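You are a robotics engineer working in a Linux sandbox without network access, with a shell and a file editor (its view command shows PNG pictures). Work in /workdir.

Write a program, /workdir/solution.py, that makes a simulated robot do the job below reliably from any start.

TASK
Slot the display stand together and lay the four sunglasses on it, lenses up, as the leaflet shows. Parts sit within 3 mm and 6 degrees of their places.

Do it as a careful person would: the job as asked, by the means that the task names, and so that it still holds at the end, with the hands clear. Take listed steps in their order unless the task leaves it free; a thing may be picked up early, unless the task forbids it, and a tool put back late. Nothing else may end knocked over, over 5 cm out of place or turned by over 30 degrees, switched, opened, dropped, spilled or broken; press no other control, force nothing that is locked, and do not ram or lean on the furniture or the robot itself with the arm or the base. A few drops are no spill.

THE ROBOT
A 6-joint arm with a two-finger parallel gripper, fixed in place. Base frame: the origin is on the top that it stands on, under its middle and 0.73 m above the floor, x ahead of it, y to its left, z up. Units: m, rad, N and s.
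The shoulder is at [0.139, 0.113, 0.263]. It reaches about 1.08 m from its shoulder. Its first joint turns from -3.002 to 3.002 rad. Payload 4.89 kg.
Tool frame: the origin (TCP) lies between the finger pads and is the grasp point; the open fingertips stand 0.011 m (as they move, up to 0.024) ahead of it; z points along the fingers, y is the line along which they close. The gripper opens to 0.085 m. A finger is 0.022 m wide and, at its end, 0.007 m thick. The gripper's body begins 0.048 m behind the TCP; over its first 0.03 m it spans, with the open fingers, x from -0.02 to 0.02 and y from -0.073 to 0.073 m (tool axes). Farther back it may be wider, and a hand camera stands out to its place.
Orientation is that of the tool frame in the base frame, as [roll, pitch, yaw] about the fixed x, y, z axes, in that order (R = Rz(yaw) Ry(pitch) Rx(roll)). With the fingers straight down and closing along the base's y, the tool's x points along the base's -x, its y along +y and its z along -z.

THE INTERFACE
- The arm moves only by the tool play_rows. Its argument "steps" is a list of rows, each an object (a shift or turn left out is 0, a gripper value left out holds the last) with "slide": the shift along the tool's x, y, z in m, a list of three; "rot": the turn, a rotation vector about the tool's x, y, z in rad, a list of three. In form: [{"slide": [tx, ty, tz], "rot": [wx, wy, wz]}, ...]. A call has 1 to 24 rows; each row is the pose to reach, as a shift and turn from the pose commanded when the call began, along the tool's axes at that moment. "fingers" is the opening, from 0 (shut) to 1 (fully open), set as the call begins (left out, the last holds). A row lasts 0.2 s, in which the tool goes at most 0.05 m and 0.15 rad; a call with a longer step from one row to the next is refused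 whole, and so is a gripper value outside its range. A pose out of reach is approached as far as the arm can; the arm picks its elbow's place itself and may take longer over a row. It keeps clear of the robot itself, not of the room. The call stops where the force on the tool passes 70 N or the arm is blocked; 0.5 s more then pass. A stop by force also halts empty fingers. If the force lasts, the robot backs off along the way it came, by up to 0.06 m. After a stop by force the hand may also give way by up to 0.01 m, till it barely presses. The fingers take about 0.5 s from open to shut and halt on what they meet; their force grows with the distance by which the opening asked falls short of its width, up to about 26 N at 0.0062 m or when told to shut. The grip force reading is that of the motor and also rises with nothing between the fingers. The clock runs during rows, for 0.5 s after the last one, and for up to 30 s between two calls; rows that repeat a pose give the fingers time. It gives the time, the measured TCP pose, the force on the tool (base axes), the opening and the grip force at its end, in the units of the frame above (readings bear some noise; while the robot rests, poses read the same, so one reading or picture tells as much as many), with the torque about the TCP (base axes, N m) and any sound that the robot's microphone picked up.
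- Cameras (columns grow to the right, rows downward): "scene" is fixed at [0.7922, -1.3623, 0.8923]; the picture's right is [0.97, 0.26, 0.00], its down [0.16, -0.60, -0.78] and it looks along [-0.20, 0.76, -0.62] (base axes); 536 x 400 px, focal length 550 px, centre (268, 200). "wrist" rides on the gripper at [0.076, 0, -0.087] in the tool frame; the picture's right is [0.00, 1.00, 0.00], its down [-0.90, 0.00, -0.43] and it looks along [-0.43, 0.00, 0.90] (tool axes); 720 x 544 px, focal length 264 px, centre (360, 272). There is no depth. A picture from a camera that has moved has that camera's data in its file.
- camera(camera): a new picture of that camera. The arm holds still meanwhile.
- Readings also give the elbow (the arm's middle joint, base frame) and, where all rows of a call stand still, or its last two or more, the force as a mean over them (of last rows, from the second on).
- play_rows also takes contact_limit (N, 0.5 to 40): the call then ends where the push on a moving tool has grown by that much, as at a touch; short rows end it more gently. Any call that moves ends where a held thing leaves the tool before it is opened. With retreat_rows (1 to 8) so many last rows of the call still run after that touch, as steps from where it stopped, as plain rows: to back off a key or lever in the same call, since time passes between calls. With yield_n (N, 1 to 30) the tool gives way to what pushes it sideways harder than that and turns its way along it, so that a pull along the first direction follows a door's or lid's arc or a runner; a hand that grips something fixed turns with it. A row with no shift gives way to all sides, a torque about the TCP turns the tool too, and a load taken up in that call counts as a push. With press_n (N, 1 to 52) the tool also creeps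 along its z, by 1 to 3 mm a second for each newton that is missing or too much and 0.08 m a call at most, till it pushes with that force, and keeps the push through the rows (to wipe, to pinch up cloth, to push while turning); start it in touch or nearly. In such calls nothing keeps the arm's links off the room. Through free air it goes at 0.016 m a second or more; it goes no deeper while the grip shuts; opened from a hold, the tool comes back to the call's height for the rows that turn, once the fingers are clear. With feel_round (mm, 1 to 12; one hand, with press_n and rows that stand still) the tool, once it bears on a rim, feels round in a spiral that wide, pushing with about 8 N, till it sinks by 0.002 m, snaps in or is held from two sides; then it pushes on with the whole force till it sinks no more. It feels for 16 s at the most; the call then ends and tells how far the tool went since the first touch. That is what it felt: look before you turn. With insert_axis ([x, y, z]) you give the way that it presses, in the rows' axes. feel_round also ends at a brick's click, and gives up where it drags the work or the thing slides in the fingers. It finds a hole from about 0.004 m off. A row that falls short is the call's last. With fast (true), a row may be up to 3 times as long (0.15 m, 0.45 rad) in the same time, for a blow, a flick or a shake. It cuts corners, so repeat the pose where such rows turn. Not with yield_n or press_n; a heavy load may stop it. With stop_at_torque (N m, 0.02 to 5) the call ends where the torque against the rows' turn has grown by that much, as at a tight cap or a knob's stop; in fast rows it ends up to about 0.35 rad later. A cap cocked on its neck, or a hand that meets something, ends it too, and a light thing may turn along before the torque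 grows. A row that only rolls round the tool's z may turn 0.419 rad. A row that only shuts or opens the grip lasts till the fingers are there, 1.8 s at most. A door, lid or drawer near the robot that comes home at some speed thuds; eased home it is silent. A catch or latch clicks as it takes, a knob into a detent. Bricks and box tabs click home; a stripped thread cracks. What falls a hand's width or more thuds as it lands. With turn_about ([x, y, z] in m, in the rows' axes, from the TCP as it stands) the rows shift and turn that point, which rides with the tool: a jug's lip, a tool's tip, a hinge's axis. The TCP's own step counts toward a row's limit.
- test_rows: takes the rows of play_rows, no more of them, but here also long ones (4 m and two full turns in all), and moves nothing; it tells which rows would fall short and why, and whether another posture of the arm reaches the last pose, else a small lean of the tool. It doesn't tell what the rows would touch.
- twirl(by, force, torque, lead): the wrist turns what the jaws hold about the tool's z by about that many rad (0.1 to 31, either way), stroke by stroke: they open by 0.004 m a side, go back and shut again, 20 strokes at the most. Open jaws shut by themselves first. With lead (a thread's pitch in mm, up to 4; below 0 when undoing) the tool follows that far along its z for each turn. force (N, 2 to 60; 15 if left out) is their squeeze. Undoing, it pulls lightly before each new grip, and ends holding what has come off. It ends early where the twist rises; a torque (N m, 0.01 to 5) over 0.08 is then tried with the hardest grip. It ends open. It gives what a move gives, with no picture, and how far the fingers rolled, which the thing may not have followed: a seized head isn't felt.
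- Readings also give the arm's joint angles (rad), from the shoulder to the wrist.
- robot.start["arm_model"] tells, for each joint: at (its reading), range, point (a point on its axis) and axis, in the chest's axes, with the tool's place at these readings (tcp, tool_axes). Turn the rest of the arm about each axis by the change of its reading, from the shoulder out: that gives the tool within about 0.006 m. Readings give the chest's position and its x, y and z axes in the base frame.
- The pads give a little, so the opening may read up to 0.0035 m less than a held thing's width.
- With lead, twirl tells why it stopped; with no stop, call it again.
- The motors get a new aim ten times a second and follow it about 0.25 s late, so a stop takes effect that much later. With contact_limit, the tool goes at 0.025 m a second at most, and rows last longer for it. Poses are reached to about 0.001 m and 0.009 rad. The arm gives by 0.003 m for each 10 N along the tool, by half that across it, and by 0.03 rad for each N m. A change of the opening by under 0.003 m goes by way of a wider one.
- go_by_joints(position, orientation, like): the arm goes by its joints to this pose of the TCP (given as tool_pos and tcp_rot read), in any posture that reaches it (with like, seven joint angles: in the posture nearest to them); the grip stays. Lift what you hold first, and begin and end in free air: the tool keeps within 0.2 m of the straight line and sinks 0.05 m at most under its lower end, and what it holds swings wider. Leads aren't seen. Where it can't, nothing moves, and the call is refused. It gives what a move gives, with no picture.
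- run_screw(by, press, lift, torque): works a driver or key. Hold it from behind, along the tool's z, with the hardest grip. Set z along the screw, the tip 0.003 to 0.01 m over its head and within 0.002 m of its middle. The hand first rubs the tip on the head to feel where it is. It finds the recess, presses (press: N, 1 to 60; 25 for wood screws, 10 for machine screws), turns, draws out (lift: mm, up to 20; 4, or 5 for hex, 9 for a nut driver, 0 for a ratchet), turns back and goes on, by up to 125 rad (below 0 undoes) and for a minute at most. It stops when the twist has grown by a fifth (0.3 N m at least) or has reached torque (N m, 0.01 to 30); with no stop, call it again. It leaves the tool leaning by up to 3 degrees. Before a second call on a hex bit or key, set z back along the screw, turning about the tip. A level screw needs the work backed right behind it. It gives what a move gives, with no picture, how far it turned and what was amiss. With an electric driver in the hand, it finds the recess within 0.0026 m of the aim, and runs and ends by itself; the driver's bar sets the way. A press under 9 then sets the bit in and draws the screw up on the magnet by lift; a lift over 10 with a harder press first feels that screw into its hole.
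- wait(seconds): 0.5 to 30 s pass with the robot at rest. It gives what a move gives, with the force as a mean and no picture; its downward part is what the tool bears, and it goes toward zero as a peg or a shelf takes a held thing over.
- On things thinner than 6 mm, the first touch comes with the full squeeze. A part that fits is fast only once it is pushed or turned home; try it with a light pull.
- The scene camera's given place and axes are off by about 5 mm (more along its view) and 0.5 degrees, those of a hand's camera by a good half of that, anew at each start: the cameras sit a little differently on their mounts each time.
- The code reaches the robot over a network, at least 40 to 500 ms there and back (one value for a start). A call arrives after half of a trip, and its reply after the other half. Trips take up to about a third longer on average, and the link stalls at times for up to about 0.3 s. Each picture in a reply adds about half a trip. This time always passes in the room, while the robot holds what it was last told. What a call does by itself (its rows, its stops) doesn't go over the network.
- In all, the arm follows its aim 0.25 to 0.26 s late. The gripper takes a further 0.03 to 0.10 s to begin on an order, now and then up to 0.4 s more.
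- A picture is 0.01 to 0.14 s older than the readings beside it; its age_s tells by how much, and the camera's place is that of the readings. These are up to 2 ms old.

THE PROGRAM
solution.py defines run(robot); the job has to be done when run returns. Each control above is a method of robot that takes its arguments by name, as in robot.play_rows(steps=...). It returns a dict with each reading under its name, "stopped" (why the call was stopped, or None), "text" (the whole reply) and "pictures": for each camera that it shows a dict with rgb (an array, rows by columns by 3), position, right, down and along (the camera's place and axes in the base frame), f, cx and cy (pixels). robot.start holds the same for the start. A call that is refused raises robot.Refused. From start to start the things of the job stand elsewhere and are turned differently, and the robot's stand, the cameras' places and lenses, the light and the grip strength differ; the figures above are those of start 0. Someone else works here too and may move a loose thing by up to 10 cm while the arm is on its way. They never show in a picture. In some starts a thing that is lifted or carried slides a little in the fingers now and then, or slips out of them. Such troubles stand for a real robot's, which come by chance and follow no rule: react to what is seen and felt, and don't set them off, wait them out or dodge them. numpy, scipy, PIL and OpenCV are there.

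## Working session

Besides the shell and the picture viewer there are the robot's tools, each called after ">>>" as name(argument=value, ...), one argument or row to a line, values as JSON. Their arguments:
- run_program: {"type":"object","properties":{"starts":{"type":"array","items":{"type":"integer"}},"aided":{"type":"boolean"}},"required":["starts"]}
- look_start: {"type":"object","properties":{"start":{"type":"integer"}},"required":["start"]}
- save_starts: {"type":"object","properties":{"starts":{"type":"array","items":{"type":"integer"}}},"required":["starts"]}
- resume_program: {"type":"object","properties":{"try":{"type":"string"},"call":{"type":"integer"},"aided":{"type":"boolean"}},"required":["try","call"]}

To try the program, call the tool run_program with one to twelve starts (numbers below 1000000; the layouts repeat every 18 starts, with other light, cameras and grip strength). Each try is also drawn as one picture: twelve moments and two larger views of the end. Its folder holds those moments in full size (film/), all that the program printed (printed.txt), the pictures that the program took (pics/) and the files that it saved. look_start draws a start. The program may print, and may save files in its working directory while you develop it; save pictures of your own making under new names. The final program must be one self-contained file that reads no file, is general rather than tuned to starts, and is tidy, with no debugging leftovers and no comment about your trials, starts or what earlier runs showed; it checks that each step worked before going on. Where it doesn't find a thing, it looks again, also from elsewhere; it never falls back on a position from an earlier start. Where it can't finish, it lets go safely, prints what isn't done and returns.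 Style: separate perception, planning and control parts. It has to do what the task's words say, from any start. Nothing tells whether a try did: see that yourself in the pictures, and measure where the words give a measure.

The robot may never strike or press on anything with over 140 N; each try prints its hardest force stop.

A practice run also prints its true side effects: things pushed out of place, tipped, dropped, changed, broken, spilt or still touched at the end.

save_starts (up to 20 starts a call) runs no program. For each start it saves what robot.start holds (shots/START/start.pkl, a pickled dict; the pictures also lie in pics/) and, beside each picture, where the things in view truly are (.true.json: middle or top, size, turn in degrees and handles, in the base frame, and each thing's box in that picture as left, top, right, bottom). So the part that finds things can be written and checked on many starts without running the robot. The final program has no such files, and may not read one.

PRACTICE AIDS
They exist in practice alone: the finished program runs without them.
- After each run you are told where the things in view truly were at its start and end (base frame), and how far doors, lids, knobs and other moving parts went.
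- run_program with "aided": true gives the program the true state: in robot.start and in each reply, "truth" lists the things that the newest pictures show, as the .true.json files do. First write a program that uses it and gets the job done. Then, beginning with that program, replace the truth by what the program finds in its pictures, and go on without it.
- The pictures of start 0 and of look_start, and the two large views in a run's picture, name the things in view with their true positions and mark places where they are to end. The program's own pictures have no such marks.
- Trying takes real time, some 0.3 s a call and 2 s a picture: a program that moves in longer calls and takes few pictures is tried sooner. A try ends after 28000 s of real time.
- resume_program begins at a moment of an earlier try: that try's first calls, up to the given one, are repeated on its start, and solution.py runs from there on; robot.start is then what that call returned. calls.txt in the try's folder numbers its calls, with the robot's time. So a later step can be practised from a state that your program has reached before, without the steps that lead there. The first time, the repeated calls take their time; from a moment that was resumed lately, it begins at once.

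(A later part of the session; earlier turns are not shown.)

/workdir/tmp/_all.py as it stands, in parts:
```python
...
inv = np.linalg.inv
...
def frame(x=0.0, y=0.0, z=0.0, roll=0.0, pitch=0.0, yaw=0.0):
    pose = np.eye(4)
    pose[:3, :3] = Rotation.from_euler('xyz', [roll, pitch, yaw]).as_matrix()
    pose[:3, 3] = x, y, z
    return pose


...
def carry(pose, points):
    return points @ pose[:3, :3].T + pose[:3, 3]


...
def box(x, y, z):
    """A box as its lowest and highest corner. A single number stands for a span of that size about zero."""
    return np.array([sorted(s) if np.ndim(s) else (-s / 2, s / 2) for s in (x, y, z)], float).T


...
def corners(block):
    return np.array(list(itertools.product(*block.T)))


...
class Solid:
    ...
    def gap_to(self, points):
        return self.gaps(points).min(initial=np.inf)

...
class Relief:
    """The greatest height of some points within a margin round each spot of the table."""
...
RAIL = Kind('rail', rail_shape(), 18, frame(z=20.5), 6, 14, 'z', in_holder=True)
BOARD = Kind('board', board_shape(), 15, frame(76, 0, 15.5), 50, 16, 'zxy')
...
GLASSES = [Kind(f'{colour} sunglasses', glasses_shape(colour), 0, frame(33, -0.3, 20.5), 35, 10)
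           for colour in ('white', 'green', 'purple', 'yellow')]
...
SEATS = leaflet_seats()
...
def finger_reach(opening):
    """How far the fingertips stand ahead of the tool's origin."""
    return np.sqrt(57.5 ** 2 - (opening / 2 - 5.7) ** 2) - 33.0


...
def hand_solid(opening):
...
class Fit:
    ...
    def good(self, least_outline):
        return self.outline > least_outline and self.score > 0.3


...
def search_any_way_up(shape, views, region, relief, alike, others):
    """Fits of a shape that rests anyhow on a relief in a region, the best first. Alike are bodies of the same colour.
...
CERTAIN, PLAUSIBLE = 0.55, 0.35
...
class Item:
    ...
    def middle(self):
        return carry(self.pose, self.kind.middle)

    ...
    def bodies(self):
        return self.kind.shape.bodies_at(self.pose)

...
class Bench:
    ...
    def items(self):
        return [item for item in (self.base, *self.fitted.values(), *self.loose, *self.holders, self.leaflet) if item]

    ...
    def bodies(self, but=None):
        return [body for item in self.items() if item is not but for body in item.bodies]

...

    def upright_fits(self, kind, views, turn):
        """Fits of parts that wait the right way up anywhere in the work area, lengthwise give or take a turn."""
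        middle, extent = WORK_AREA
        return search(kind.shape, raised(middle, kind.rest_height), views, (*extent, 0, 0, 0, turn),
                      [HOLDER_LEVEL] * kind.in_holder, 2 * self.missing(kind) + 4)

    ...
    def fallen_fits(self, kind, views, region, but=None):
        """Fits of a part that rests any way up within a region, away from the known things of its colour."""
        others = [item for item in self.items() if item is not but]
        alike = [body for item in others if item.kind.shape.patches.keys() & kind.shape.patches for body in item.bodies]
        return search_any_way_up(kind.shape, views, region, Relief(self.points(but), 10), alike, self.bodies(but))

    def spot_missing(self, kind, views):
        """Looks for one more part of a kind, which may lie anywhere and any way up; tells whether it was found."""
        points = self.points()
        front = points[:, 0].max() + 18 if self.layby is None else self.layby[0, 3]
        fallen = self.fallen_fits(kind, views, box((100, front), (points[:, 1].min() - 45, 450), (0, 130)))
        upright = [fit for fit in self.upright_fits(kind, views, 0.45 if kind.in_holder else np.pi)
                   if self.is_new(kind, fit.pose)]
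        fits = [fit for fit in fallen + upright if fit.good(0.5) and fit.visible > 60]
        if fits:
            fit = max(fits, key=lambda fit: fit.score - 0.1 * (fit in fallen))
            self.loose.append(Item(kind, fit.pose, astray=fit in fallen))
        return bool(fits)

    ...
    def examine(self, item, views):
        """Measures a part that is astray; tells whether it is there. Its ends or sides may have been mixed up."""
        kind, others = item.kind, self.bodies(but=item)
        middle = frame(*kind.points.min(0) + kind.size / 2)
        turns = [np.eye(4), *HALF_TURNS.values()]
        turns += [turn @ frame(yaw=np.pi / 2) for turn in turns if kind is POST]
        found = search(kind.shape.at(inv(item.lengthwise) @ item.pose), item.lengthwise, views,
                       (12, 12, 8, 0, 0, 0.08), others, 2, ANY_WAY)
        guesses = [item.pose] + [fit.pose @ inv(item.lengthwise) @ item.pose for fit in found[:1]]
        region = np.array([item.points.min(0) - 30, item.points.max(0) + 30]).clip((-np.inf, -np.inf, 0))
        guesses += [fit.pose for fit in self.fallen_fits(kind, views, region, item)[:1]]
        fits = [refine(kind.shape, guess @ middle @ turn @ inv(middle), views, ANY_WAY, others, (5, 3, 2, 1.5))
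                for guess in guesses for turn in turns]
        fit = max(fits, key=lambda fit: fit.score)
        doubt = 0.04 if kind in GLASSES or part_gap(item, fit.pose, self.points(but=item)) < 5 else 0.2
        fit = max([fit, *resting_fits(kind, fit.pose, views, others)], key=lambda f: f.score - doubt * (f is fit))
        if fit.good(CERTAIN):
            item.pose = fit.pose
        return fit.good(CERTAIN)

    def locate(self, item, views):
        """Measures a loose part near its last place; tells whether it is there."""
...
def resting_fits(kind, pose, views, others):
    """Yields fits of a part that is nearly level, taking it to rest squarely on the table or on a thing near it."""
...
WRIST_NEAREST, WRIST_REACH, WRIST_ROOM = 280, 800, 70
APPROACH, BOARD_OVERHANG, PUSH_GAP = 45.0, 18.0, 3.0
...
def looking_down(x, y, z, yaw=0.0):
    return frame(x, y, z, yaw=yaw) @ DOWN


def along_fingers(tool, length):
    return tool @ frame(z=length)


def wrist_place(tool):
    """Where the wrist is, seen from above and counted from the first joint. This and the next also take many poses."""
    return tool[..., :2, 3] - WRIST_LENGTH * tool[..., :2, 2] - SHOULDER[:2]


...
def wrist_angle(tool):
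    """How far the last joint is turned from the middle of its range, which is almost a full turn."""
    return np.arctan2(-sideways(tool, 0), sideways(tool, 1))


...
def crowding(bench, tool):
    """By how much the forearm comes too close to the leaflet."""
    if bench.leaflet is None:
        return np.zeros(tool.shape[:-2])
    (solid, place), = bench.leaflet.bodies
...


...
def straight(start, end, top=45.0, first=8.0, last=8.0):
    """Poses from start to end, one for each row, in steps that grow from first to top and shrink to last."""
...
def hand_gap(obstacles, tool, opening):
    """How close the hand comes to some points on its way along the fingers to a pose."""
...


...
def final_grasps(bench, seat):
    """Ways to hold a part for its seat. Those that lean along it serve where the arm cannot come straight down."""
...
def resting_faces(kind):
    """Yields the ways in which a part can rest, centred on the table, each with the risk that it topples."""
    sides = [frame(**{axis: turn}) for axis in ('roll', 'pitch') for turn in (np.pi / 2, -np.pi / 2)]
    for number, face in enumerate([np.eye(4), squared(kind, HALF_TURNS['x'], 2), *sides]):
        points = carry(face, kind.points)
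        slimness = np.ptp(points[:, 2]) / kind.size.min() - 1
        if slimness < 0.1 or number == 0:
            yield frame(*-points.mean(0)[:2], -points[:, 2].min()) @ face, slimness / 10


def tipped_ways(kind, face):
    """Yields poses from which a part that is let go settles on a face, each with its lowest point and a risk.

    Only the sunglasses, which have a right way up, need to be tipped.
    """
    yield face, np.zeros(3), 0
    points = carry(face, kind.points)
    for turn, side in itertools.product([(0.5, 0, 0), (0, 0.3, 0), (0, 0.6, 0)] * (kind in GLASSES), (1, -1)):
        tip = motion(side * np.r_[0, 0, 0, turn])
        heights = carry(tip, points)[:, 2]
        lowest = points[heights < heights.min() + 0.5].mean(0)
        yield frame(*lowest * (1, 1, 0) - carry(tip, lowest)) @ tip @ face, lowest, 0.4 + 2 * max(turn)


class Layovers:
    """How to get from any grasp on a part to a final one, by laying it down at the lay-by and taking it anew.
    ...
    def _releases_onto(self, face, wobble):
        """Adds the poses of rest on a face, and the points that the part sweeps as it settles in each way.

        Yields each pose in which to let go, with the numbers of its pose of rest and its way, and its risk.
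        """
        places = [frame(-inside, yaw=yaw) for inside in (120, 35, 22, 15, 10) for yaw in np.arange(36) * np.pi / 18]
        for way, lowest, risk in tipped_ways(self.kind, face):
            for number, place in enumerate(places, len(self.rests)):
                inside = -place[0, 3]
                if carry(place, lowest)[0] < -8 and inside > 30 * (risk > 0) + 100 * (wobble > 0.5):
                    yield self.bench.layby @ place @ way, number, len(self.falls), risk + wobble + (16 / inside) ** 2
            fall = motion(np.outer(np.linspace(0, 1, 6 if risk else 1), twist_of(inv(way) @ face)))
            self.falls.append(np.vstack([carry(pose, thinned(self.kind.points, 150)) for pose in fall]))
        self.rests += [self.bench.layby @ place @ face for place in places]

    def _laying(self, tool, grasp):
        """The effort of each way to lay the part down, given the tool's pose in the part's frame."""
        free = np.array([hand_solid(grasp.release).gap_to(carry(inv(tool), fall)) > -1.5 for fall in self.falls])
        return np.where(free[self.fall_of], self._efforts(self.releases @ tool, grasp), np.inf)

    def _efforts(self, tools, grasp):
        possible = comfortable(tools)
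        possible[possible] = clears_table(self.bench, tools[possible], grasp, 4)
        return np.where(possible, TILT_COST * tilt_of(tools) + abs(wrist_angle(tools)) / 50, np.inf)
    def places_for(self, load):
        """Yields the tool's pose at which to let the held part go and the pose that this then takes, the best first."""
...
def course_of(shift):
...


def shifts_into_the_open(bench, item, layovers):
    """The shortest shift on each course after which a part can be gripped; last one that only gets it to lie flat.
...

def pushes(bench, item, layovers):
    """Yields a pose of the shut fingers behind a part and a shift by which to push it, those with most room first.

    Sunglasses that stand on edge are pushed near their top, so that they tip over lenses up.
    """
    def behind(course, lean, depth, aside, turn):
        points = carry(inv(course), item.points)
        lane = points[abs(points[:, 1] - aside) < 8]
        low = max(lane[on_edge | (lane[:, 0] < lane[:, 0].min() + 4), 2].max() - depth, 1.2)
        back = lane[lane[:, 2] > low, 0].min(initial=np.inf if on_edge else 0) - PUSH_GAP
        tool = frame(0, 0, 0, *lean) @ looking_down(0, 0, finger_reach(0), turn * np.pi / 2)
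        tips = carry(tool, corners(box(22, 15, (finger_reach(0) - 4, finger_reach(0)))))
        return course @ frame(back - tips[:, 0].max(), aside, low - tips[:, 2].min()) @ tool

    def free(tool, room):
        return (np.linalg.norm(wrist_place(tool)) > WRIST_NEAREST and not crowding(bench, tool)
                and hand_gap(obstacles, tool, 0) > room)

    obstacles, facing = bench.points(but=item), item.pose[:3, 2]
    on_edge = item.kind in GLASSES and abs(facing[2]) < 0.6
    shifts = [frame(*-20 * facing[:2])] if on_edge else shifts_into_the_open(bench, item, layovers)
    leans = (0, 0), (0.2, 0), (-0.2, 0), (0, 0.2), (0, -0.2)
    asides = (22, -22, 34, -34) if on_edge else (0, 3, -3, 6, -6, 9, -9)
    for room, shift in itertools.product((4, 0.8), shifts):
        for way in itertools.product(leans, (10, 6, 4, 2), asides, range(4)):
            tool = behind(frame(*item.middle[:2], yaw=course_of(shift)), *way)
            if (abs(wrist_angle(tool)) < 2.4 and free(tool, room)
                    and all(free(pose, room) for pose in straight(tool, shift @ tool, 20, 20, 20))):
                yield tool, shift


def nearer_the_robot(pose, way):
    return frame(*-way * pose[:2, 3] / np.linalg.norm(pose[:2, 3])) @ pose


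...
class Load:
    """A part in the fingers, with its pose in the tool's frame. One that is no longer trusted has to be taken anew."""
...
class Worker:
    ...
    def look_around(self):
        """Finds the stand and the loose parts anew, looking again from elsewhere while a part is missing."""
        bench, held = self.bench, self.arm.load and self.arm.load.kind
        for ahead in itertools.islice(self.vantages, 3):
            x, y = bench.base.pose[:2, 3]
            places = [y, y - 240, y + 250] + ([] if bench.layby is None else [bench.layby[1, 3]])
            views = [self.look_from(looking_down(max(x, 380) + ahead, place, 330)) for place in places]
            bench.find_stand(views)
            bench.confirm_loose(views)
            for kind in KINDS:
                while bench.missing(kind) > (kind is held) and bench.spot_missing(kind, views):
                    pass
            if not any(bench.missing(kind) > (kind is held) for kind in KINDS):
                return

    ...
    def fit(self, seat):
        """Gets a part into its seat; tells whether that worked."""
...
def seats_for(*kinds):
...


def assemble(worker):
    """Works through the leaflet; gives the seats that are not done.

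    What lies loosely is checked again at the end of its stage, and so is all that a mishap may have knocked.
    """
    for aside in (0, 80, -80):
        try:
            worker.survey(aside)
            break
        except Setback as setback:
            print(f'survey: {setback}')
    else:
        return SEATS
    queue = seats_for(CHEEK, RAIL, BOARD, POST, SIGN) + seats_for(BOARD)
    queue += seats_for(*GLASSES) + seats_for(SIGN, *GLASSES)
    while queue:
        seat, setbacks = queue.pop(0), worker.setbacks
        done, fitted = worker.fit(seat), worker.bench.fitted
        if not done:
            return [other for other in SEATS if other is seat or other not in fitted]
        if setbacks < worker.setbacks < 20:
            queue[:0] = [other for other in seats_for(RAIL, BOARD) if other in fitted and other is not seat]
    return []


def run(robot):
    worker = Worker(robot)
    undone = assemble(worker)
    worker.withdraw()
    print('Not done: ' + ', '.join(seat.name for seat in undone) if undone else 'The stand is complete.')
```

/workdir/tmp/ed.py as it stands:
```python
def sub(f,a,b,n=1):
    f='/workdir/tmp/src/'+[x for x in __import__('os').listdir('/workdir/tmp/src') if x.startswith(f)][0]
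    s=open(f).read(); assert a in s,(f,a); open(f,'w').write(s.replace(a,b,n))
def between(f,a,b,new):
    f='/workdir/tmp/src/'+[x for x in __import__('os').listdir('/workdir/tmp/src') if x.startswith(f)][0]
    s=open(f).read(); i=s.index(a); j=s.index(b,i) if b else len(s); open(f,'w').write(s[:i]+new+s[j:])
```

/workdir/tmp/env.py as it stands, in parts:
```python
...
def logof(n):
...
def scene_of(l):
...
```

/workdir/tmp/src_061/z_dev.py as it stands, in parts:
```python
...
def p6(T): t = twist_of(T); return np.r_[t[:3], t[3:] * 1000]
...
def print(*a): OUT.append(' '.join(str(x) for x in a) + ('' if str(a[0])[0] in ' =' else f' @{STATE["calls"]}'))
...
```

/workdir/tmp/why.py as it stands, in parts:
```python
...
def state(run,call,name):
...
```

```bash
cd /workdir/tmp; cat > t5.py <<'E'
from ed import *
sub('c', '''    def upright_fits(self, kind, views, turn):''', '''    def is_taken(self, kind, pose, but=None):
        """Whether a part at a pose would have its middle within another of its kind."""
        return any(solid.gap_to(carry(inv(place) @ pose, kind.middle)) < 2
                   for item in self.items() if item.kind is kind and item is not but for solid, place in item.bodies)

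    def upright_fits(self, kind, views, turn):''')
sub('c', '''        return search_any_way_up(kind.shape, views, region, Relief(self.points(but), 10), alike, self.bodies(but))
''', '''        fits = search_any_way_up(kind.shape, views, region, Relief(self.points(but), 10), alike, self.bodies(but))
        return [fit for fit in fits if not self.is_taken(kind, fit.pose, but)]
''')
sub('c', '''        fit = max([fit, *resting_fits(kind, fit.pose, views, others)], key=lambda f: f.score - doubt * (f is fit))
        if fit.good(CERTAIN):
            item.pose = fit.pose
        return fit.good(CERTAIN)
''', '''        fit = max([fit, *resting_fits(kind, fit.pose, views, others)], key=lambda f: f.score - doubt * (f is fit))
        there = fit.good(CERTAIN) and not self.is_taken(kind, fit.pose, item)
        if there:
            item.pose = fit.pose
        return there
''')
sub('c', '''        fit = max(fits, key=lambda fit: fit.score)
        doubt =''', '''        fit = max(fits, key=lambda fit: fit.score - self.is_taken(kind, fit.pose, item))
        doubt =''')
# glasses rest on their temples
sub('d', '''        for way, lowest, risk in tipped_ways(self.kind, face):
            for number, place in enumerate(places, len(self.rests)):
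                inside = -place[0, 3]
                if carry(place, lowest)[0] < -8 and inside > 30 * (risk > 0) + 100 * (wobble > 0.5):
''', '''        on_temples = self.kind in GLASSES and face[2, 2] > 0
        for way, lowest, risk in tipped_ways(self.kind, face):
            for number, place in enumerate(places, len(self.rests)):
                inside = -place[0, 3]
                if carry(place, lowest)[0] < -8 and inside > 30 * (risk > 0 or on_temples) + 100 * (wobble > 0.5):
''')
between('d', 'def pushes(bench, item, layovers):', 'def nearer_the_robot', '''def pushes(bench, item, layovers):
    """Yields a pose of the shut fingers behind a part and a shift by which to push it, those with most room first."""
    def behind(course, lean, depth, aside, turn):
        points = carry(inv(course), item.points)
        lane = points[abs(points[:, 1] - aside) < 8]
        low = max(lane[lane[:, 0] < lane[:, 0].min() + 4, 2].max() - depth, 1.2)
        back = lane[lane[:, 2] > low, 0].min(initial=0) - PUSH_GAP
        tool = frame(0, 0, 0, *lean) @ looking_down(0, 0, finger_reach(0), turn * np.pi / 2)
        tips = carry(tool, corners(box(22, 15, (finger_reach(0) - 4, finger_reach(0)))))
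        return course @ frame(back - tips[:, 0].max(), aside, low - tips[:, 2].min()) @ tool

    def free(tool, room):
        return (np.linalg.norm(wrist_place(tool)) > WRIST_NEAREST and not crowding(bench, tool)
                and hand_gap(obstacles, tool, 0) > room)

    obstacles = bench.points(but=item)
    leans = (0, 0), (0.2, 0), (-0.2, 0), (0, 0.2), (0, -0.2), (0.4, 0), (-0.4, 0), (0, -0.4)
    for room, shift in itertools.product((4, 0.8), shifts_into_the_open(bench, item, layovers)):
        for way in itertools.product(leans, (10, 6, 4, 2), (0, 3, -3, 6, -6, 9, -9), range(4)):
            tool = behind(frame(*item.middle[:2], yaw=course_of(shift)), *way)
            if (abs(wrist_angle(tool)) < 2.4 and free(tool, room)
                    and all(free(pose, room) for pose in straight(tool, shift @ tool, 20, 20, 20))):
                yield tool, shift


''')
between('f', '    while queue:\n', 'def run(robot)', '''    for _ in range(150):
        seat, setbacks = queue.pop(0), worker.setbacks
        done, fitted = worker.fit(seat), worker.bench.fitted
        if not done:
            return [other for other in SEATS if other is seat or other not in fitted]
        if worker.setbacks > setbacks:
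            queue[:0] = [other for other in seats_for(RAIL, BOARD) if other in fitted and other is not seat]
        if not queue:
            break
    return [seat for seat in SEATS if seat in queue]


''')
E
python3 t5.py; cat why.py; sed -n '/== white/,/== green/p' ../runs/062_start128/trace.txt | sed -n '/@1257/,$p' | grep -v 'refine\|peck\|    test' | cut -c1-160 | head -40
```

```text
from env import *
def state(run,call,name):
    L=logof(run); l=L[min(k for k in L if k>=call)]; v,b,h=scene_of(l)
    seat=SEAT[name]; item=[i for i in b.loose if i.kind is seat.kind and i.astray][0]
    return b,seat,item
if __name__=='__main__':
    b,seat,item=state(sys.argv[1],int(sys.argv[2]),sys.argv[3]); kind=item.kind
    print(item.middle,item.pose[:3,:3].T, 'layby',p6(b.layby))
    t=time.time(); lay=Layovers(b,kind,final_grasps(b,seat)); print('t',time.time()-t, 'finite',np.isfinite(lay.to_do).sum(),len(lay.to_do))
    obstacles=b.points(but=item); rows=[]
    for turn in kind.turns:
        for g,td in zip(lay.grasps,lay.to_do):
            T=item.pose@turn@g.tool
            if tilt_of(T)<1.0: rows.append((hand_gap(obstacles,T,g.opening),clears_table(b,T,g),td,tilt_of(T),g))
    rows.sort(key=lambda r:(not r[1],-min(r[0],1),r[2],r[3]))
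    seen={}
    for r in rows:
        g=r[4]; k=(g.width,bool(r[1]),r[0]>0.6,np.isfinite(r[2])); seen[k]=seen.get(k,0)+1
        if seen[k]<4: print(f'room {r[0]:.1f} table {r[1]} todo {r[2]:.1f} tilt {r[3]:.2f} w {g.width}',g.tool[:3,3].round(),(100*g.tool[:3,2]).round())
    print(seen)
    print('shifts',[s[:2,3] for s in shifts_into_the_open(b,item,lay)])
    print('push',[(t[:3,3],s[:2,3]) for t,s in itertools.islice(pushes(b,item,lay),2)])
white sunglasses: the white sunglasses slipped out of the fingers @1257
    anyway ['0.60,0.57*0.69/89', '0.62,0.58*0.65/91', '0.74,0.71*0.49/107'] [ 198.2 -464.8   40.3]
    search 0.57,0.53*0.56/135 0.44,0.41*0.52/115 0.47,0.44*0.47/130 0.52,0.47*0.43/145 0.71,0.67*0.27/90 [-227.4 -119.9    0.    -0.     0.  2332.7]
    anyway ['0.62,0.60*0.50/207', '0.57,0.55*0.50/212', '0.56,0.54*0.50/217'] [ 180.3 -533.9   51. ]
  examine 1275 True [ 186.2 -468.9   44.8] [ 55.4 -76.  -34.1] [-82.  -56.8  -6.7]
    anyway ['0.66,0.63*0.50/207', '0.58,0.56*0.50/221', '0.58,0.56*0.50/215'] [ 188.2 -539.    33.5]
  examine 1280 True [ 198.5 -539.6   35.4] [ -5.7 -97.1  23.2] [99.3 -3.2 11. ]
    anyway ['0.56,0.54*0.36/204', '0.48,0.45*0.40/211', '0.50,0.47*0.29/214'] [ 181.8 -521.4   67. ]
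  examine 1287 False [ 198.5 -539.6   35.4] [ -5.7 -97.1  23.2] [99.3 -3.2 11. ]
white sunglasses: the white sunglasses is not where it was @1287
    anyway ['0.74,0.73*0.27/117', '0.55,0.53*0.33/83', '0.67,0.65*0.27/118'] [601.5 451.8  24.7]
    search 0.51,0.48*0.26/383 0.56,0.52*0.21/383 0.56,0.52*0.20/161 0.58,0.54*0.17/164 0.48,0.46*0.17/387 [  205.5   205.1    -0.      0.     -0.  -2543.1]
    anyway ['0.81,0.79*0.33/112', '0.76,0.74*0.28/118', '0.63,0.61*0.31/93'] [601.5 450.6  23.4]
    search 0.42,0.40*0.31/110 0.45,0.41*0.27/238 0.49,0.43*0.25/354 0.35,0.34*0.29/252 0.48,0.42*0.18/354 [ -118.1   240.      0.      0.     -0.  -1631.3]
    anyway ['0.64,0.62*0.67/122', '0.70,0.64*0.63/109', '0.64,0.60*0.64/87'] [ 198.  -458.1   52.4]
    search 0.64,0.58*0.45/117 0.64,0.58*0.42/97 0.64,0.59*0.40/122 0.65,0.60*0.37/99 0.52,0.46*0.45/137 [-230.2 -170.9   -0.     0.    -0.   679.5]
    anyway ['0.76,0.74*0.50/188', '0.75,0.73*0.50/191', '0.62,0.59*0.50/184'] [ 189.6 -539.6   21.9]
  examine 1322 True [ 202.4 -540.4   20.3] [ -6.3 -99.5  -7.9] [-99.2   7.1 -10.3]
    anyway ['0.51,0.49*0.40/205', '0.44,0.43*0.42/189', '0.49,0.46*0.35/207'] [ 182.8 -522.1   67.4]
  examine 1328 False [ 202.4 -540.4   20.3] [ -6.3 -99.5  -7.9] [-99.2   7.1 -10.3]
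white sunglasses: the white sunglasses is not where it was @1328
    anyway ['0.59,0.55*0.25/95', '0.62,0.58*0.23/105', '0.61,0.58*0.22/97'] [629.6 407.3  32.4]
    search 0.46,0.41*0.30/399 0.43,0.39*0.31/395 0.54,0.50*0.23/385 0.54,0.52*0.20/164 0.56,0.52*0.17/165 [ 198.9  212.7    0.     0.    -0.  1095.5]
    anyway ['0.48,0.45*0.74/127', '0.71,0.69*0.41/203', '0.72,0.71*0.39/205'] [606.8 430.1  66.9]
    search 0.42,0.39*0.31/101 0.51,0.44*0.25/354 0.41,0.38*0.27/237 0.36,0.33*0.27/256 0.50,0.44*0.15/354 [ -119.4   237.9    -0.      0.      0.  -1666.3]
    anyway ['0.70,0.68*0.55/110', '0.67,0.61*0.61/95', '0.65,0.61*0.52/89'] [ 196.8 -465.5   43.8]
    search 0.55,0.49*0.50/147 0.53,0.48*0.46/150 0.62,0.57*0.39/122 0.47,0.43*0.50/135 0.53,0.50*0.39/145 [-225.  -121.     0.    -0.    -0.  2356.6]
    anyway ['0.77,0.75*0.50/203', '0.75,0.73*0.50/218', '0.73,0.71*0.50/212'] [ 189.1 -538.    30.6]
  examine 1363 True [ 200.9 -540.5   30. ] [ -1.7  98.5 -17.4] [94.8  7.2 31.1]
    anyway ['0.56,0.53*0.42/163', '0.58,0.56*0.35/215', '0.58,0.56*0.35/215'] [ 178.  -532.    72.4]
  examine 1369 False [ 200.9 -540.5   30. ] [ -1.7  98.5 -17.4] [94.8  7.2 31.1]
white sunglasses: the white sunglasses is not where it was @1369
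    anyway ['0.68,0.68*0.50/199', '0.67,0.66*0.50/188', '0.75,0.70*0.30/132'] [ 577.4 -301.9   64.4]
    search 0.55,0.52*0.24/385 0.50,0.47*0.26/385 0.58,0.54*0.20/149 0.57,0.49*0.22/354 0.51,0.49*0.17/158 [  206.6   202.9     0.     -0.     -0.  -2579.7]
    anyway ['0.48,0.40*0.22/27', '0.42,0.35*0.22/67', '0.45,0.39*0.17/71'] [ 568.6 -391.4   43. ]
  examine 1384 False [ 569.5 -304.9   58.6] [-22.1 -69.6  68.3] [-89.6 -13.3 -42.4]
white sunglasses: the white sunglasses is not where it was @1384
    anyway ['0.92,0.92*0.82/207', '0.91,0.91*0.81/202', '0.90,0.89*0.56/205'] [612.  459.   -1.2]
    search 0.39,0.37*0.26/236 0.39,0.37*0.26/236 0.41,0.35*0.26/354 0.35,0.32*0.26/236 0.35,0.32*0.26/236 [  -21.3   286.4     0.     -0.     -0.  -3053.5]
    anyway ['0.99,0.99*0.98/236', '0.99,0.99*0.98/236', '0.99,0.99*0.98/236'] [612.2 459.8  -0.7]
```

```bash
cd /workdir/tmp; cat > t6.py <<'E'
from ed import *
sub('c', '''        front = points[:, 0].max() + 18 if self.layby is None else self.layby[0, 3]
        fallen = self.fallen_fits(kind, views, box((100, front), (points[:, 1].min() - 45, 450), (0, 130)))
''', '''        front, left = (points[:, 0].max() + 18, 450) if self.layby is None else self.layby[:2, 3] + (0, 280)
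        fallen = self.fallen_fits(kind, views, box((100, front), (points[:, 1].min() - 45, left), (0, 130)))
''')
sub('e', "[bench.layby[1, 3]])", "[bench.layby[1, 3] + 70])")
E
python3 t6.py; cat > pl.py <<'E'
from why import *
b,seat,item=state('062_start130',493,'purple sunglasses') if 0 else (None,)*3
L=logof('062_start130'); v,b,_=scene_of(L[min(k for k in L if k>=509)]); b.loose=[i for i in b.loose if not i.astray]; seat=SEAT['purple sunglasses']
lay=Layovers(b,seat.kind,final_grasps(b,seat))
for w in 35,4.5,6.5:
    td=np.array([t for g,t in zip(lay.grasps,lay.to_do) if g.width==w and not g.final]); print(w,len(td),np.isfinite(td).sum(),np.percentile(td[np.isfinite(td)],[0,50,100]))
for g,t in zip(lay.grasps,lay.to_do):
    if g.width==4.5 and abs(g.tool[1,2]+1)<0.01 and g.tool[0,3]>0:
        p=next(lay.places_for(Load(seat.kind,g,inv(g.tool))),None)
        print(g.tool[:3,3],round(t,2),p and (p6(inv(b.layby)@p[1]),(inv(b.layby)@p[0])[:3,2]))
E
(timeout 200 python3 why.py 062_start129 790 "yellow sunglasses" | tail -3 | cut -c1-400) & timeout 200 python3 pl.py; wait; grep -n "examine" ../runs/059_start102/trace.txt | tail -3
```

```text
35 396 396 [1.2  2.59 9.96]
4.5 20 5 [11.87 11.88 11.88]
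6.5 34 34 [6.98 7.28 9.58]
[24.52 31.9  20.36] 11.87 (array([   -9.25,    -2.54,    19.96, -3013.82,  -807.55,  -113.07]), array([-0.5 ,  0.87, -0.  ]))
[24.52 31.9  20.36] 11.88 (array([   -8.42,    -2.13,    19.96, -2816.9 , -1313.54,  -105.68]), array([-0.77,  0.64, -0.  ]))
{(4.5, True, np.True_, np.True_): 5, (4.5, True, np.True_, np.False_): 9, (35, False, np.True_, np.True_): 6, (35, False, np.False_, np.True_): 52}
shifts [array([  25.94, -101.75]), array([112.72,  22.8 ]), array([  5.29, -19.29])]
push [(array([ 237.44, -156.38,   26.43]), array([  25.94, -101.75])), (array([ 238.31, -159.77,   27.79]), array([  25.94, -101.75]))]
1156:  examine 1579 True [ 502.4 -212.1   19.5] [-97.2  23.5  -1.2] [-22.2 -89.9  37.7]
1160:  examine 1588 True [ 502.4 -212.1   19.4] [-97.2  23.4  -1.6] [-22.2 -89.7  38.2]
1164:  examine 1597 True [ 499.3 -211.5   20.1] [-97.1  23.7  -1.6] [-22.5 -89.7  38. ]
```

```bash
cd /workdir/tmp; cat > t7.py <<'E'
from ed import *
sub('d', "itertools.product([(0.5, 0, 0), (0, 0.3, 0), (0, 0.6, 0)] * (kind in GLASSES), (1, -1)):", "itertools.product(tips * (kind in GLASSES), (1, -1)):")
sub('d', "    points = carry(face, kind.points)\n    for turn, side", "    points, tips = carry(face, kind.points), [(0.25, 0, 0), (0.5, 0, 0), (0, 0.3, 0), (0, 0.6, 0)]\n    for turn, side")
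sub('d', '''        """The effort of each way to lay the part down, given the tool's pose in the part's frame."""
        free = np.array([hand_solid(grasp.release).gap_to(carry(inv(tool), fall)) > -1.5 for fall in self.falls])
''', '''        """The effort of each way to lay the part down, given the tool's pose in the part's frame.

        The hand has to be out of the way as the part settles. A thin edge may lie on a fingertip till that draws back.
        """
        hand = inv(along_fingers(tool, -14 * (grasp.width < 5)))
        free = np.array([hand_solid(grasp.release).gap_to(carry(hand, fall)) > -1.5 for fall in self.falls])
''')
E
python3 t7.py; time timeout 300 python3 pl.py
```

```text
35 396 396 [1.2  2.59 9.96]
4.5 20 16 [ 3.21  3.72 10.95]
6.5 34 34 [6.98 7.28 9.58]
[24.52 31.9  20.36] 3.21 (array([ -33.24,    1.89,    0.  ,   -0.  ,    0.  , -698.13]), array([-0.62, -0.74, -0.25]))
[24.52 31.9  20.36] 3.21 (array([ -33.24,    1.89,    0.  ,   -0.  ,    0.  , -698.13]), array([-0.62, -0.74, -0.25]))
real	0m18.674s
user	0m29.255s
sys	0m0.205s
```

```bash
cd /workdir/tmp; ls; wc -l src/*; cat build.py; cat chaosB.py; ls /workdir/runs | tail -5
```

```text
_all.py
a.png
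arm0.py
arm1.py
arm2.py
b.png
benches.pkl
bm.py
bm_new.txt
bm_old.txt
build.py
cal.pkl
cal0.pkl
ch.py
chaos.py
chaosA.py
chaosB.py
chaos_core.py
cnt.py
collect1.py
crop.py
data.py
dims.py
e1.py
e10.py
e11.py
e12.py
e13.py
e14.py
e2.py
e20.py
e21.py
e22.py
e3.py
e4.py
e5.py
e6.py
e7.py
e8.py
e9.py
ed.py
env.py
f1.py
f2.py
f3.py
fit0.py
g1.py
g2.py
g3.py
g4.py
gP.pkl
gl.py
h1.py
held.py
hull.npy
l0.txt
l1.txt
lib.py
m1.py
m2.py
m3.py
mem.py
mp.py
mp2.py
mp2_new.txt
mp3.py
multi.py
mv.py
near.py
o1.txt
o2.txt
ov.py
p1.py
p2.py
p3.py
p4.py
p5.py
pecks.sh
pl.py
plan.py
raw.py
rect.py
s.txt
s44.py
scenes0.png
scenes1.png
show.py
src
src_034
src_046
src_047
src_052
src_058
src_061
surveys.py
t1.py
t10.py
t101.py
t103.py
t11.py
t12.py
t2.py
t3.py
t4.py
t5.py
t6.py
t66.py
t7.py
t70.py
t74.py
t8.py
t89.py
t9.py
t90.py
t91.py
t92.py
t93.py
t94.py
tgap.py
tleaf.py
tr.sh
tt.py
why.py
   361 src/a_geometry.py
   428 src/b_perception.py
   348 src/c_bench.py
   500 src/d_planning.py
   565 src/e_control.py
    42 src/f_job.py
   114 src/z_dev.py
  2358 total
"""build.py [dev | experiment-file [run-folder seat-name]]"""
import glob,sys,pickle,base64
def source(dev=False):
    return ''.join(open(f).read() for f in sorted(glob.glob('/workdir/tmp/src/[a-y]_*.py'))+(['/workdir/tmp/src/z_dev.py'] if dev else []))
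if __name__=='__main__':
    a=sys.argv[1:]; s=source(bool(a))
    if len(a)>2:
        D=pickle.load(open(glob.glob('/workdir/runs/'+a[1]+'*/log.pkl')[0],'rb'))
        call,state=[(l['call'],l['state']) for l in D['log'] if l['call']==int(a[2])][0] if a[2].isdigit() else D['marks'][a[2]]
        if 'holders' not in state:
            import env; b=env.scene_of(env.logof(a[1])[[l['call'] for l in D['log'] if l['call']>20][0]])[1]; b.infer_holders()
            state['holders']=[(list(env.HOLDERS).index(i.kind),i.pose) for i in b.holders]
        s+=f"\nimport base64\nSAVED=pickle.loads(base64.b64decode({base64.b64encode(pickle.dumps(state))!r}))\nSTATE['calls']={call}\n"; print('resume at call',call)
    if a and a[0]!='dev': s+='\n'+open(a[0]).read()
    open('/workdir/solution.py','w').write(s)
CH = {}
plain_follow, plain_take, plain_fit = Arm.follow, Worker.take, Worker.fit
def chaos_follow(arm, poses, **options):
    if arm.load and CH.get('left') is not None and 'yield_n' not in options and 'press_n' not in options:
        k = CH['left']
        if k >= len(poses): CH['left'] -= len(poses)
        else:
            CH['left'] = None
            if k and plain_follow(arm, poses[:k], **options): return True
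            load, arm.load = arm.load, None
            rest = poses[k:k + 3]; rest += rest[-1:] * (3 - len(rest))
            print('  DROP', STATE['calls'], load.kind.name, carry(arm.pose @ load.hold, load.kind.middle), 'in stand', carry(inv(STATE['worker'].bench.base.pose) @ arm.pose @ load.hold, load.kind.middle))
            plain_follow(arm, rest, fingers=(load.grasp.width + 14) / 85)
            arm.load = load
            plain_follow(arm, poses[k + 3:k + 6] or rest[-1:] * 3, fingers=0)
            return plain_follow(arm, poses[k + 6:] or poses[-1:], **options)
    return plain_follow(arm, poses, **options)
def chaos_take(w, item, grasp):
    plain_take(w, item, grasp)
    if CH.get('seat') in CH['plan']: CH['plan'].remove(CH['seat']); CH['left'] = int(CH['rng'].integers(0, 24))
def chaos_fit(w, seat):
    CH['seat'] = seat; CH['left'] = None; c = CH['c'] = STATE['calls']; dropped = seat in CH['plan']
    if seat.kind in STOP: return False
    ok = plain_fit(w, seat)
    if dropped or not ok: CH['res'].append(f"{seat.name}:{'ok' if ok else 'FAIL'}/{STATE['calls'] - c}")
    return ok
plain_around = Worker.look_around
def chaos_around(w):
    if STATE['calls'] - CH['c'] > 260: raise Setback('too long')
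    plain_around(w)
Arm.follow, Worker.take, Worker.fit, Worker.look_around = chaos_follow, chaos_take, chaos_fit, chaos_around
def experiment(robot):
    rng = CH['rng'] = np.random.default_rng(int(np.asarray(robot.start['pictures']['wrist']['rgb']).sum())); CH['res'] = []
    CH['plan'] = [s for s in SEATS if rng.random() < ODDS.get(s.kind, 0)]
    try: real_run(robot)
    finally: print('chaos ' + ', '.join(CH['res']))
STOP = []; ODDS = {BOARD: 0.3, SIGN: 0.35, **{k: 0.75 for k in GLASSES}}
061_start127
062_start128
062_start129
062_start130
062_start131
```

```bash
cd /workdir/tmp; cat src/f_job.py
```

```text
# ======================================================================================================================
# The job
# ======================================================================================================================

def seats_for(*kinds):
    return [seat for seat in SEATS if seat.kind in kinds]


def assemble(worker):
    """Works through the leaflet; gives the seats that are not done.

    What lies loosely is checked again at the end of its stage, and so is all that a mishap may have knocked.
    """
    for aside in (0, 80, -80):
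        try:
            worker.survey(aside)
            break
        except Setback as setback:
            print(f'survey: {setback}')
    else:
        return SEATS
    queue = seats_for(CHEEK, RAIL, BOARD, POST, SIGN) + seats_for(BOARD)
    queue += seats_for(*GLASSES) + seats_for(SIGN, *GLASSES)
    for _ in range(150):
        seat, setbacks = queue.pop(0), worker.setbacks
        done, fitted = worker.fit(seat), worker.bench.fitted
        if not done:
            return [other for other in SEATS if other is seat or other not in fitted]
        if worker.setbacks > setbacks:
            queue[:0] = [other for other in seats_for(RAIL, BOARD) if other in fitted and other is not seat]
        if not queue:
            break
    return [seat for seat in SEATS if seat in queue]


def run(robot):
    worker = Worker(robot)
    undone = assemble(worker)
    worker.withdraw()
    print('Not done: ' + ', '.join(seat.name for seat in undone) if undone else 'The stand is complete.')
```

```bash
cd /workdir/tmp; cat src/e_control.py | sed -n 1,300p
```

```text
# ======================================================================================================================
# Control
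# ======================================================================================================================

FULL_OPENING = 85.0
GIVE, DROOP = 0.3, 35.0
PECK_FORCE = {CHEEK: 1.4, RAIL: 2.5, SIGN: 2.0}


class Arm:
    """Moves the tool through absolute poses. Rows count from the pose last commanded, which is kept in aim."""

    def __init__(self, robot):
        self.robot, self.camera = robot, Camera()
        self.load = None
        self._read(robot.start)
        self.aim = self.pose

    def _read(self, reply):
        self.pose = frame(*1000 * np.array(reply['tool_pos']), *reply['tcp_rot'])
        self.opening = 1000 * reply['gripper_width']
        self.force = np.array(reply['force'])

    def _check_load(self):
        load = self.load
        if load and self.opening < 2:
            self.load = None
            raise Setback(f'the {load.kind.name} slipped out of the fingers')
        if load and load.trusted and abs(self.opening - load.grasp.width) > 4:
            load.trusted = False
            raise Setback(f'the {load.kind.name} has turned in the fingers')

    def _rows(self, poses):
        steps = [twist_of(inv(self.aim) @ pose) for pose in poses]
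        for before, step in zip(steps, steps[1:]):
            if np.linalg.norm(step[3:] - before[3:]) > np.pi:
                step[3:] *= 1 - 2 * np.pi / np.linalg.norm(step[3:])
        return [{'slide': list(step[:3] / 1000), 'rot': list(step[3:])} for step in steps]

    def reaches(self, poses):
        """Tells whether the arm can go through the poses, coming to the first from the height that it is at."""
        over = at_height(poses[0], max(self.aim[2, 3], poses[0][2, 3]))
        rows = self._rows(straight(self.aim, over, 300, 300, 300) + poses)
        return 'fall short' not in self.robot.test_rows(steps=rows)['text']

    def _play(self, poses, **options):
        try:
            reply = self.robot.play_rows(steps=self._rows(poses), **options)
        except self.robot.Refused as refusal:
            raise Setback(f'a move was refused: {refusal}') from refusal
        self._read(reply)
        stopped, fell_short = reply['stopped'] or '', 'out of reach' in reply['text']
        if fell_short or 'now the measured one' in reply['text']:
            self.aim = self.pose
        elif stopped:
            way = [pose for a, b in zip([self.aim, *poses], poses) for pose in straight(a, b, 0.3, 0.3, 0.3)]
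            self.aim = min(way, key=lambda pose: distance(pose, self.pose))
        else:
            self.aim = poses[-1]
        if np.linalg.norm(self.force) < 2.5 and (stopped or len(poses) > 1 and poses[-1] is poses[-2]):
            trust = np.repeat((0.6 if 'yield_n' in options else 0.3, 0.2), 3)
            self.aim = self.aim @ motion(trust * twist_of(inv(self.aim) @ self.pose))
        self._check_load()
        if 'left the tool' in stopped and not self.load:
            return self._play(straight(self.aim, poses[-1], 25), **options)
        if fell_short or 'passed its limit' in stopped or stopped and 'contact_limit' not in options:
            raise Setback('the arm was held up')
        return bool(stopped)

    def follow(self, poses, **options):
        """Plays the poses as rows; tells whether something stopped the tool."""
        return any(self._play(poses[start:start + 24], **options) for start in range(0, len(poses), 24))

    def move(self, goal, top=45.0, first=8.0, settle=False, opening=None, **options):
        way = [clear_of_wall(pose) for pose in straight(self.aim, goal, top, first, min(top, 1.5 if settle else 8.0))]
        poses = [pose for a, b in zip([self.aim, *way], way) for pose in straight(a, b, 48, 48, 48)]
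        if opening is not None:
            options['fingers'] = opening / FULL_OPENING
        return self.follow(poses + poses[-1:] if settle else poses, **options)

    def creep(self, poses, limit=None):
        """Small moves, in the yielding mode, which follows them best. The limit is the push that ends them."""
        poses = straight(self.aim, poses[0], 20, 20, 20)[:-1] + poses
        return self.follow(poses + poses[-1:], yield_n=30, **({'contact_limit': limit} if limit else {}))

    def press(self, poses, force):
        """Plays the poses while pushing along the fingers."""
        self.follow(poses, press_n=force)
        self.aim = at_height(self.aim, self.pose[2, 3] - GIVE * max(self.force[2], 0))

    def set_fingers(self, opening):
        self.follow([self.aim] * 2, fingers=opening / FULL_OPENING)

    def look(self):
        return View(self.robot.camera(camera='wrist')['pictures']['wrist'], self.opening, self.camera)


class Load:
    """A part in the fingers, with its pose in the tool's frame. One that is no longer trusted has to be taken anew."""

    def __init__(self, kind, grasp, hold):
        self.kind, self.grasp, self.hold = kind, grasp, hold
        self.trusted, self.tries = True, 0

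    def tool_for(self, pose):
        return pose @ inv(self.hold)


class Worker:
    """Does the steps of the job with an arm, and keeps the bench up to date."""

    def __init__(self, robot):
        self.arm, self.bench = Arm(robot), Bench()
        self.tried, self.setbacks = [], 0
        self.vantages = itertools.cycle((0, 60, -40))

    def untried(self, tool):
        """Whether a pose differs from those at which the present part was handled in vain."""
        return not any((abs(twist_of(inv(other) @ tool)) < np.repeat((5, 0.1), 3)).all() for other in self.tried)

    # Getting about and looking

    def outline(self, opening=None):
        """Points on the hand and on what it holds, in the tool's frame. A part that is held flat may droop."""
        arm, load = self.arm, self.arm.load
        points = [hand_points(round(width)) for width in {arm.opening, opening or arm.opening}]
        if load:
            points += [carry(load.hold, load.kind.points) + (0, 0, droop)
                       for droop in {0, 0 if load.kind.in_holder else DROOP}]
        return np.vstack(points)

    def travel(self, goal, opening=None):
        """Up, across and down to a pose. A load is lowered by feel, and so is the hand in among things."""
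        arm, outline = self.arm, self.outline(opening)
        height = safe_height(self.bench, arm.aim, goal, outline, 25 if arm.load else 15)
        top = 35 if arm.load else 45
        if height > arm.aim[2, 3] + 1:
            arm.move(at_height(arm.aim, height), top)
        over = at_height(goal, max(height, goal[2, 3]))
        arm.move(over, top, settle=over[2, 3] == goal[2, 3], opening=opening)
        by_feel = arm.load or safe_height(self.bench, goal, goal, outline, 5) > goal[2, 3]
        if over[2, 3] > goal[2, 3] and arm.move(goal, top, settle=True, **({'contact_limit': 5} if by_feel else {})):
            raise Setback('something is in the way')

    def look_from(self, tool, opening=None):
        """Takes a picture from a pose, or from as near it as the arm can reach and keep clear."""
        for _ in range(2):
            tool = within_reach(tool)
            tool = at_height(tool, max(tool[2, 3], safe_height(self.bench, tool, tool, self.outline(opening))))
        self.travel(tool, opening)
        return self.arm.look()

    def view_from(self, tool):
        self.arm.move(tool, settle=True)
        return self.arm.look()

    def survey(self, aside):
        """Finds the base, calibrates the camera on it, and finds the loose parts."""
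        arm, bench = self.arm, self.bench
        radius = np.linalg.norm(arm.aim[:2, 3])
        arm.move(looking_down(*arm.aim[:2, 3] * max(1, 560 / radius), 350), opening=20)
        overview = self.view_from(looking_down(400, -400 + aside, 380))
        bench.spot_base(overview)
        x, y = bench.base.pose[:2, 3]
        close = [self.view_from(looking_down(x + ahead, y, z, yaw))
                 for ahead, z, yaw in ((35, 200, -2.9), (0, 180, -1.57), (-35, 200, 0))]
        wide = [overview] + [self.view_from(looking_down(x - 10, y + left, 300)) for left in (-240, 250)]
        bench.calibrate(close, wide)
        for kind in KINDS:
            bench.spot_loose(kind, wide)
        bench.infer_holders()
        for left, yaw in (0, -1.57), (-60, 0):
            close.append(self.view_from(looking_down(x - 90, y + left, 400, yaw)))
            if bench.spot_leaflet(close):
                break

    def look_around(self):
        """Finds the stand and the loose parts anew, looking again from elsewhere while a part is missing."""
        bench, held = self.bench, self.arm.load and self.arm.load.kind
        for ahead in itertools.islice(self.vantages, 3):
            x, y = bench.base.pose[:2, 3]
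            places = [y, y - 240, y + 250] + ([] if bench.layby is None else [bench.layby[1, 3] + 70])
            views = [self.look_from(looking_down(max(x, 380) + ahead, place, 330)) for place in places]
            bench.find_stand(views)
            bench.confirm_loose(views)
            for kind in KINDS:
                while bench.missing(kind) > (kind is held) and bench.spot_missing(kind, views):
                    pass
            if not any(bench.missing(kind) > (kind is held) for kind in KINDS):
                return

    def find_layby(self):
        """Looks for bare table at the front edge, beyond the kit."""
        if self.bench.layby is None:
            self.bench.spot_layby(self.look_from(looking_down(580, self.bench.points()[:, 1].max() + 170, 280)))

    # Taking a part

    def find_part(self, seat):
        """Chooses a loose part for a seat, one that is astray before any other, and measures it from close by."""
        bench, kind = self.bench, seat.kind
        items = [item for item in bench.loose if item.kind is kind]
        if not items:
            raise Setback(f'no {kind.name} was found')
        item = min(items, key=lambda item: (not item.astray, distance(item.pose, bench.target(seat))))
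        if not item.astray:
            item.pose = best_way_round(bench, item)
        for _ in range(3):
            expected = item.middle
            if item.astray:
                there = bench.examine(item, [self.look_from(tool, 20) for tool in viewpoints_round(item)])
            else:
                there = bench.locate(item, [self.look_from(viewpoint(bench, item), kind.width + 11)])
            if not there:
                break
            if np.linalg.norm(item.middle - expected) < 8:
                return item
        bench.remove(item)
        raise Setback(f'the {kind.name} is not where it was')

    @functools.cache
    def layovers(self, seat):
        self.find_layby()
        return Layovers(self.bench, seat.kind, final_grasps(self.bench, seat))

    def first_in_reach(self, item, ways):
        """The first grasp that the arm can reach, if there is one. The part's pose is turned to suit it."""
        for pose, grasp in itertools.islice(ways, 150):
            tool = nearer_the_robot(pose @ grasp.tool, 6)
            if self.untried(pose @ grasp.tool) and self.arm.reaches([along_fingers(tool, -APPROACH), tool]):
                item.pose = pose
                return grasp
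        return None

    def choose_grasp(self, item, seat):
        """A final grasp if possible, or else the one that leads to it soonest."""
        grasp = self.first_in_reach(item, ways_to_take(self.bench, item, final_grasps(self.bench, seat)))
        if grasp:
            return grasp
        layovers = self.layovers(seat)
        return self.first_in_reach(item, ways_to_take(self.bench, item, layovers.grasps, layovers.to_do))

    def take(self, item, grasp):
        """Grips a part and lifts it out of its place. One that anybody could have moved gets a last look first."""
        arm, bench, kind = self.arm, self.bench, item.kind
        tool = item.pose @ grasp.tool
        shift = way_out(bench, item, grasp) if item.astray or item in bench.loose and not kind.in_holder else np.eye(4)
        self.tried.append(tool)
        self.travel(along_fingers(tool, -APPROACH), grasp.opening)
        if not (kind.in_holder or item.astray or bench.still_there(item, arm.look())):
            bench.remove(item)
            raise Setback(f'the {kind.name} has been moved')
        if arm.move(tool, 5, settle=True, contact_limit=4):
            if distance(arm.pose, tool) > 2:
                arm.move(along_fingers(tool, -APPROACH), 10, 2)
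                item.astray = True
                raise Setback(f'the fingers met something on the way to the {kind.name}')
            arm.creep([along_fingers(arm.aim, -1.5)])
        hold = motion(twist_of(inv(arm.pose) @ tool) * (1, 0, 1, 0, 1, 0)) @ inv(grasp.tool)
        arm.set_fingers(0)
        if abs(arm.opening - grasp.width) > 2:
            arm.set_fingers(grasp.opening)
            arm.move(along_fingers(tool, -APPROACH), 10, 2)
            raise Setback(f'the fingers missed the {kind.name}')
        self.tried.pop()
        bench.remove(item)
        arm.load = Load(kind, grasp, hold)
        if shift[:2, 3].any():
            arm.move(raised(shift @ arm.aim, 1.5), 6, 2)
        arm.move(raised(arm.aim, 30), 10, 2)

    def push_clear(self, item, seat):
        """Pushes a part that the fingers cannot get round to where they can."""
        arm = self.arm
        for start, shift in itertools.islice(pushes(self.bench, item, self.layovers(seat)), 150):
            if self.untried(start) and arm.reaches([start, shift @ start]):
                break
        else:
            raise Setback(f'the {item.kind.name} cannot be gripped where it lies')
        self.tried.append(start)
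        self.travel(along_fingers(start, -APPROACH), 0)
        if arm.move(start, 5, settle=True, contact_limit=3):
            if distance(arm.pose, start) > 4:
                raise Setback(f'the fingers met something on the way to the {item.kind.name}')
            arm.creep([along_fingers(arm.aim, -1.5)])
        begin, course = arm.aim, shift[:2, 3] / np.linalg.norm(shift[:2, 3])
        arm.move(frame(*PUSH_GAP * course) @ shift @ begin, 4, 2, contact_limit=4)
        item.pose = frame(*(arm.aim - begin)[:2, 3] - PUSH_GAP * course) @ item.pose
        arm.move(raised(frame(*-2 * course) @ arm.aim, 40), 10, 2)

    def lay_over(self, seat):
        """Lays the held part down at the lay-by, so that it can be taken in a better way."""
        arm, bench, load = self.arm, self.bench, self.arm.load
        for tool, pose in itertools.islice(self.layovers(seat).places_for(load), 40):
            if self.untried(tool) and arm.reaches([tool, along_fingers(tool, -APPROACH)]):
                break
        else:
            raise Setback(f'there is no way to lay the {load.kind.name} down')
```

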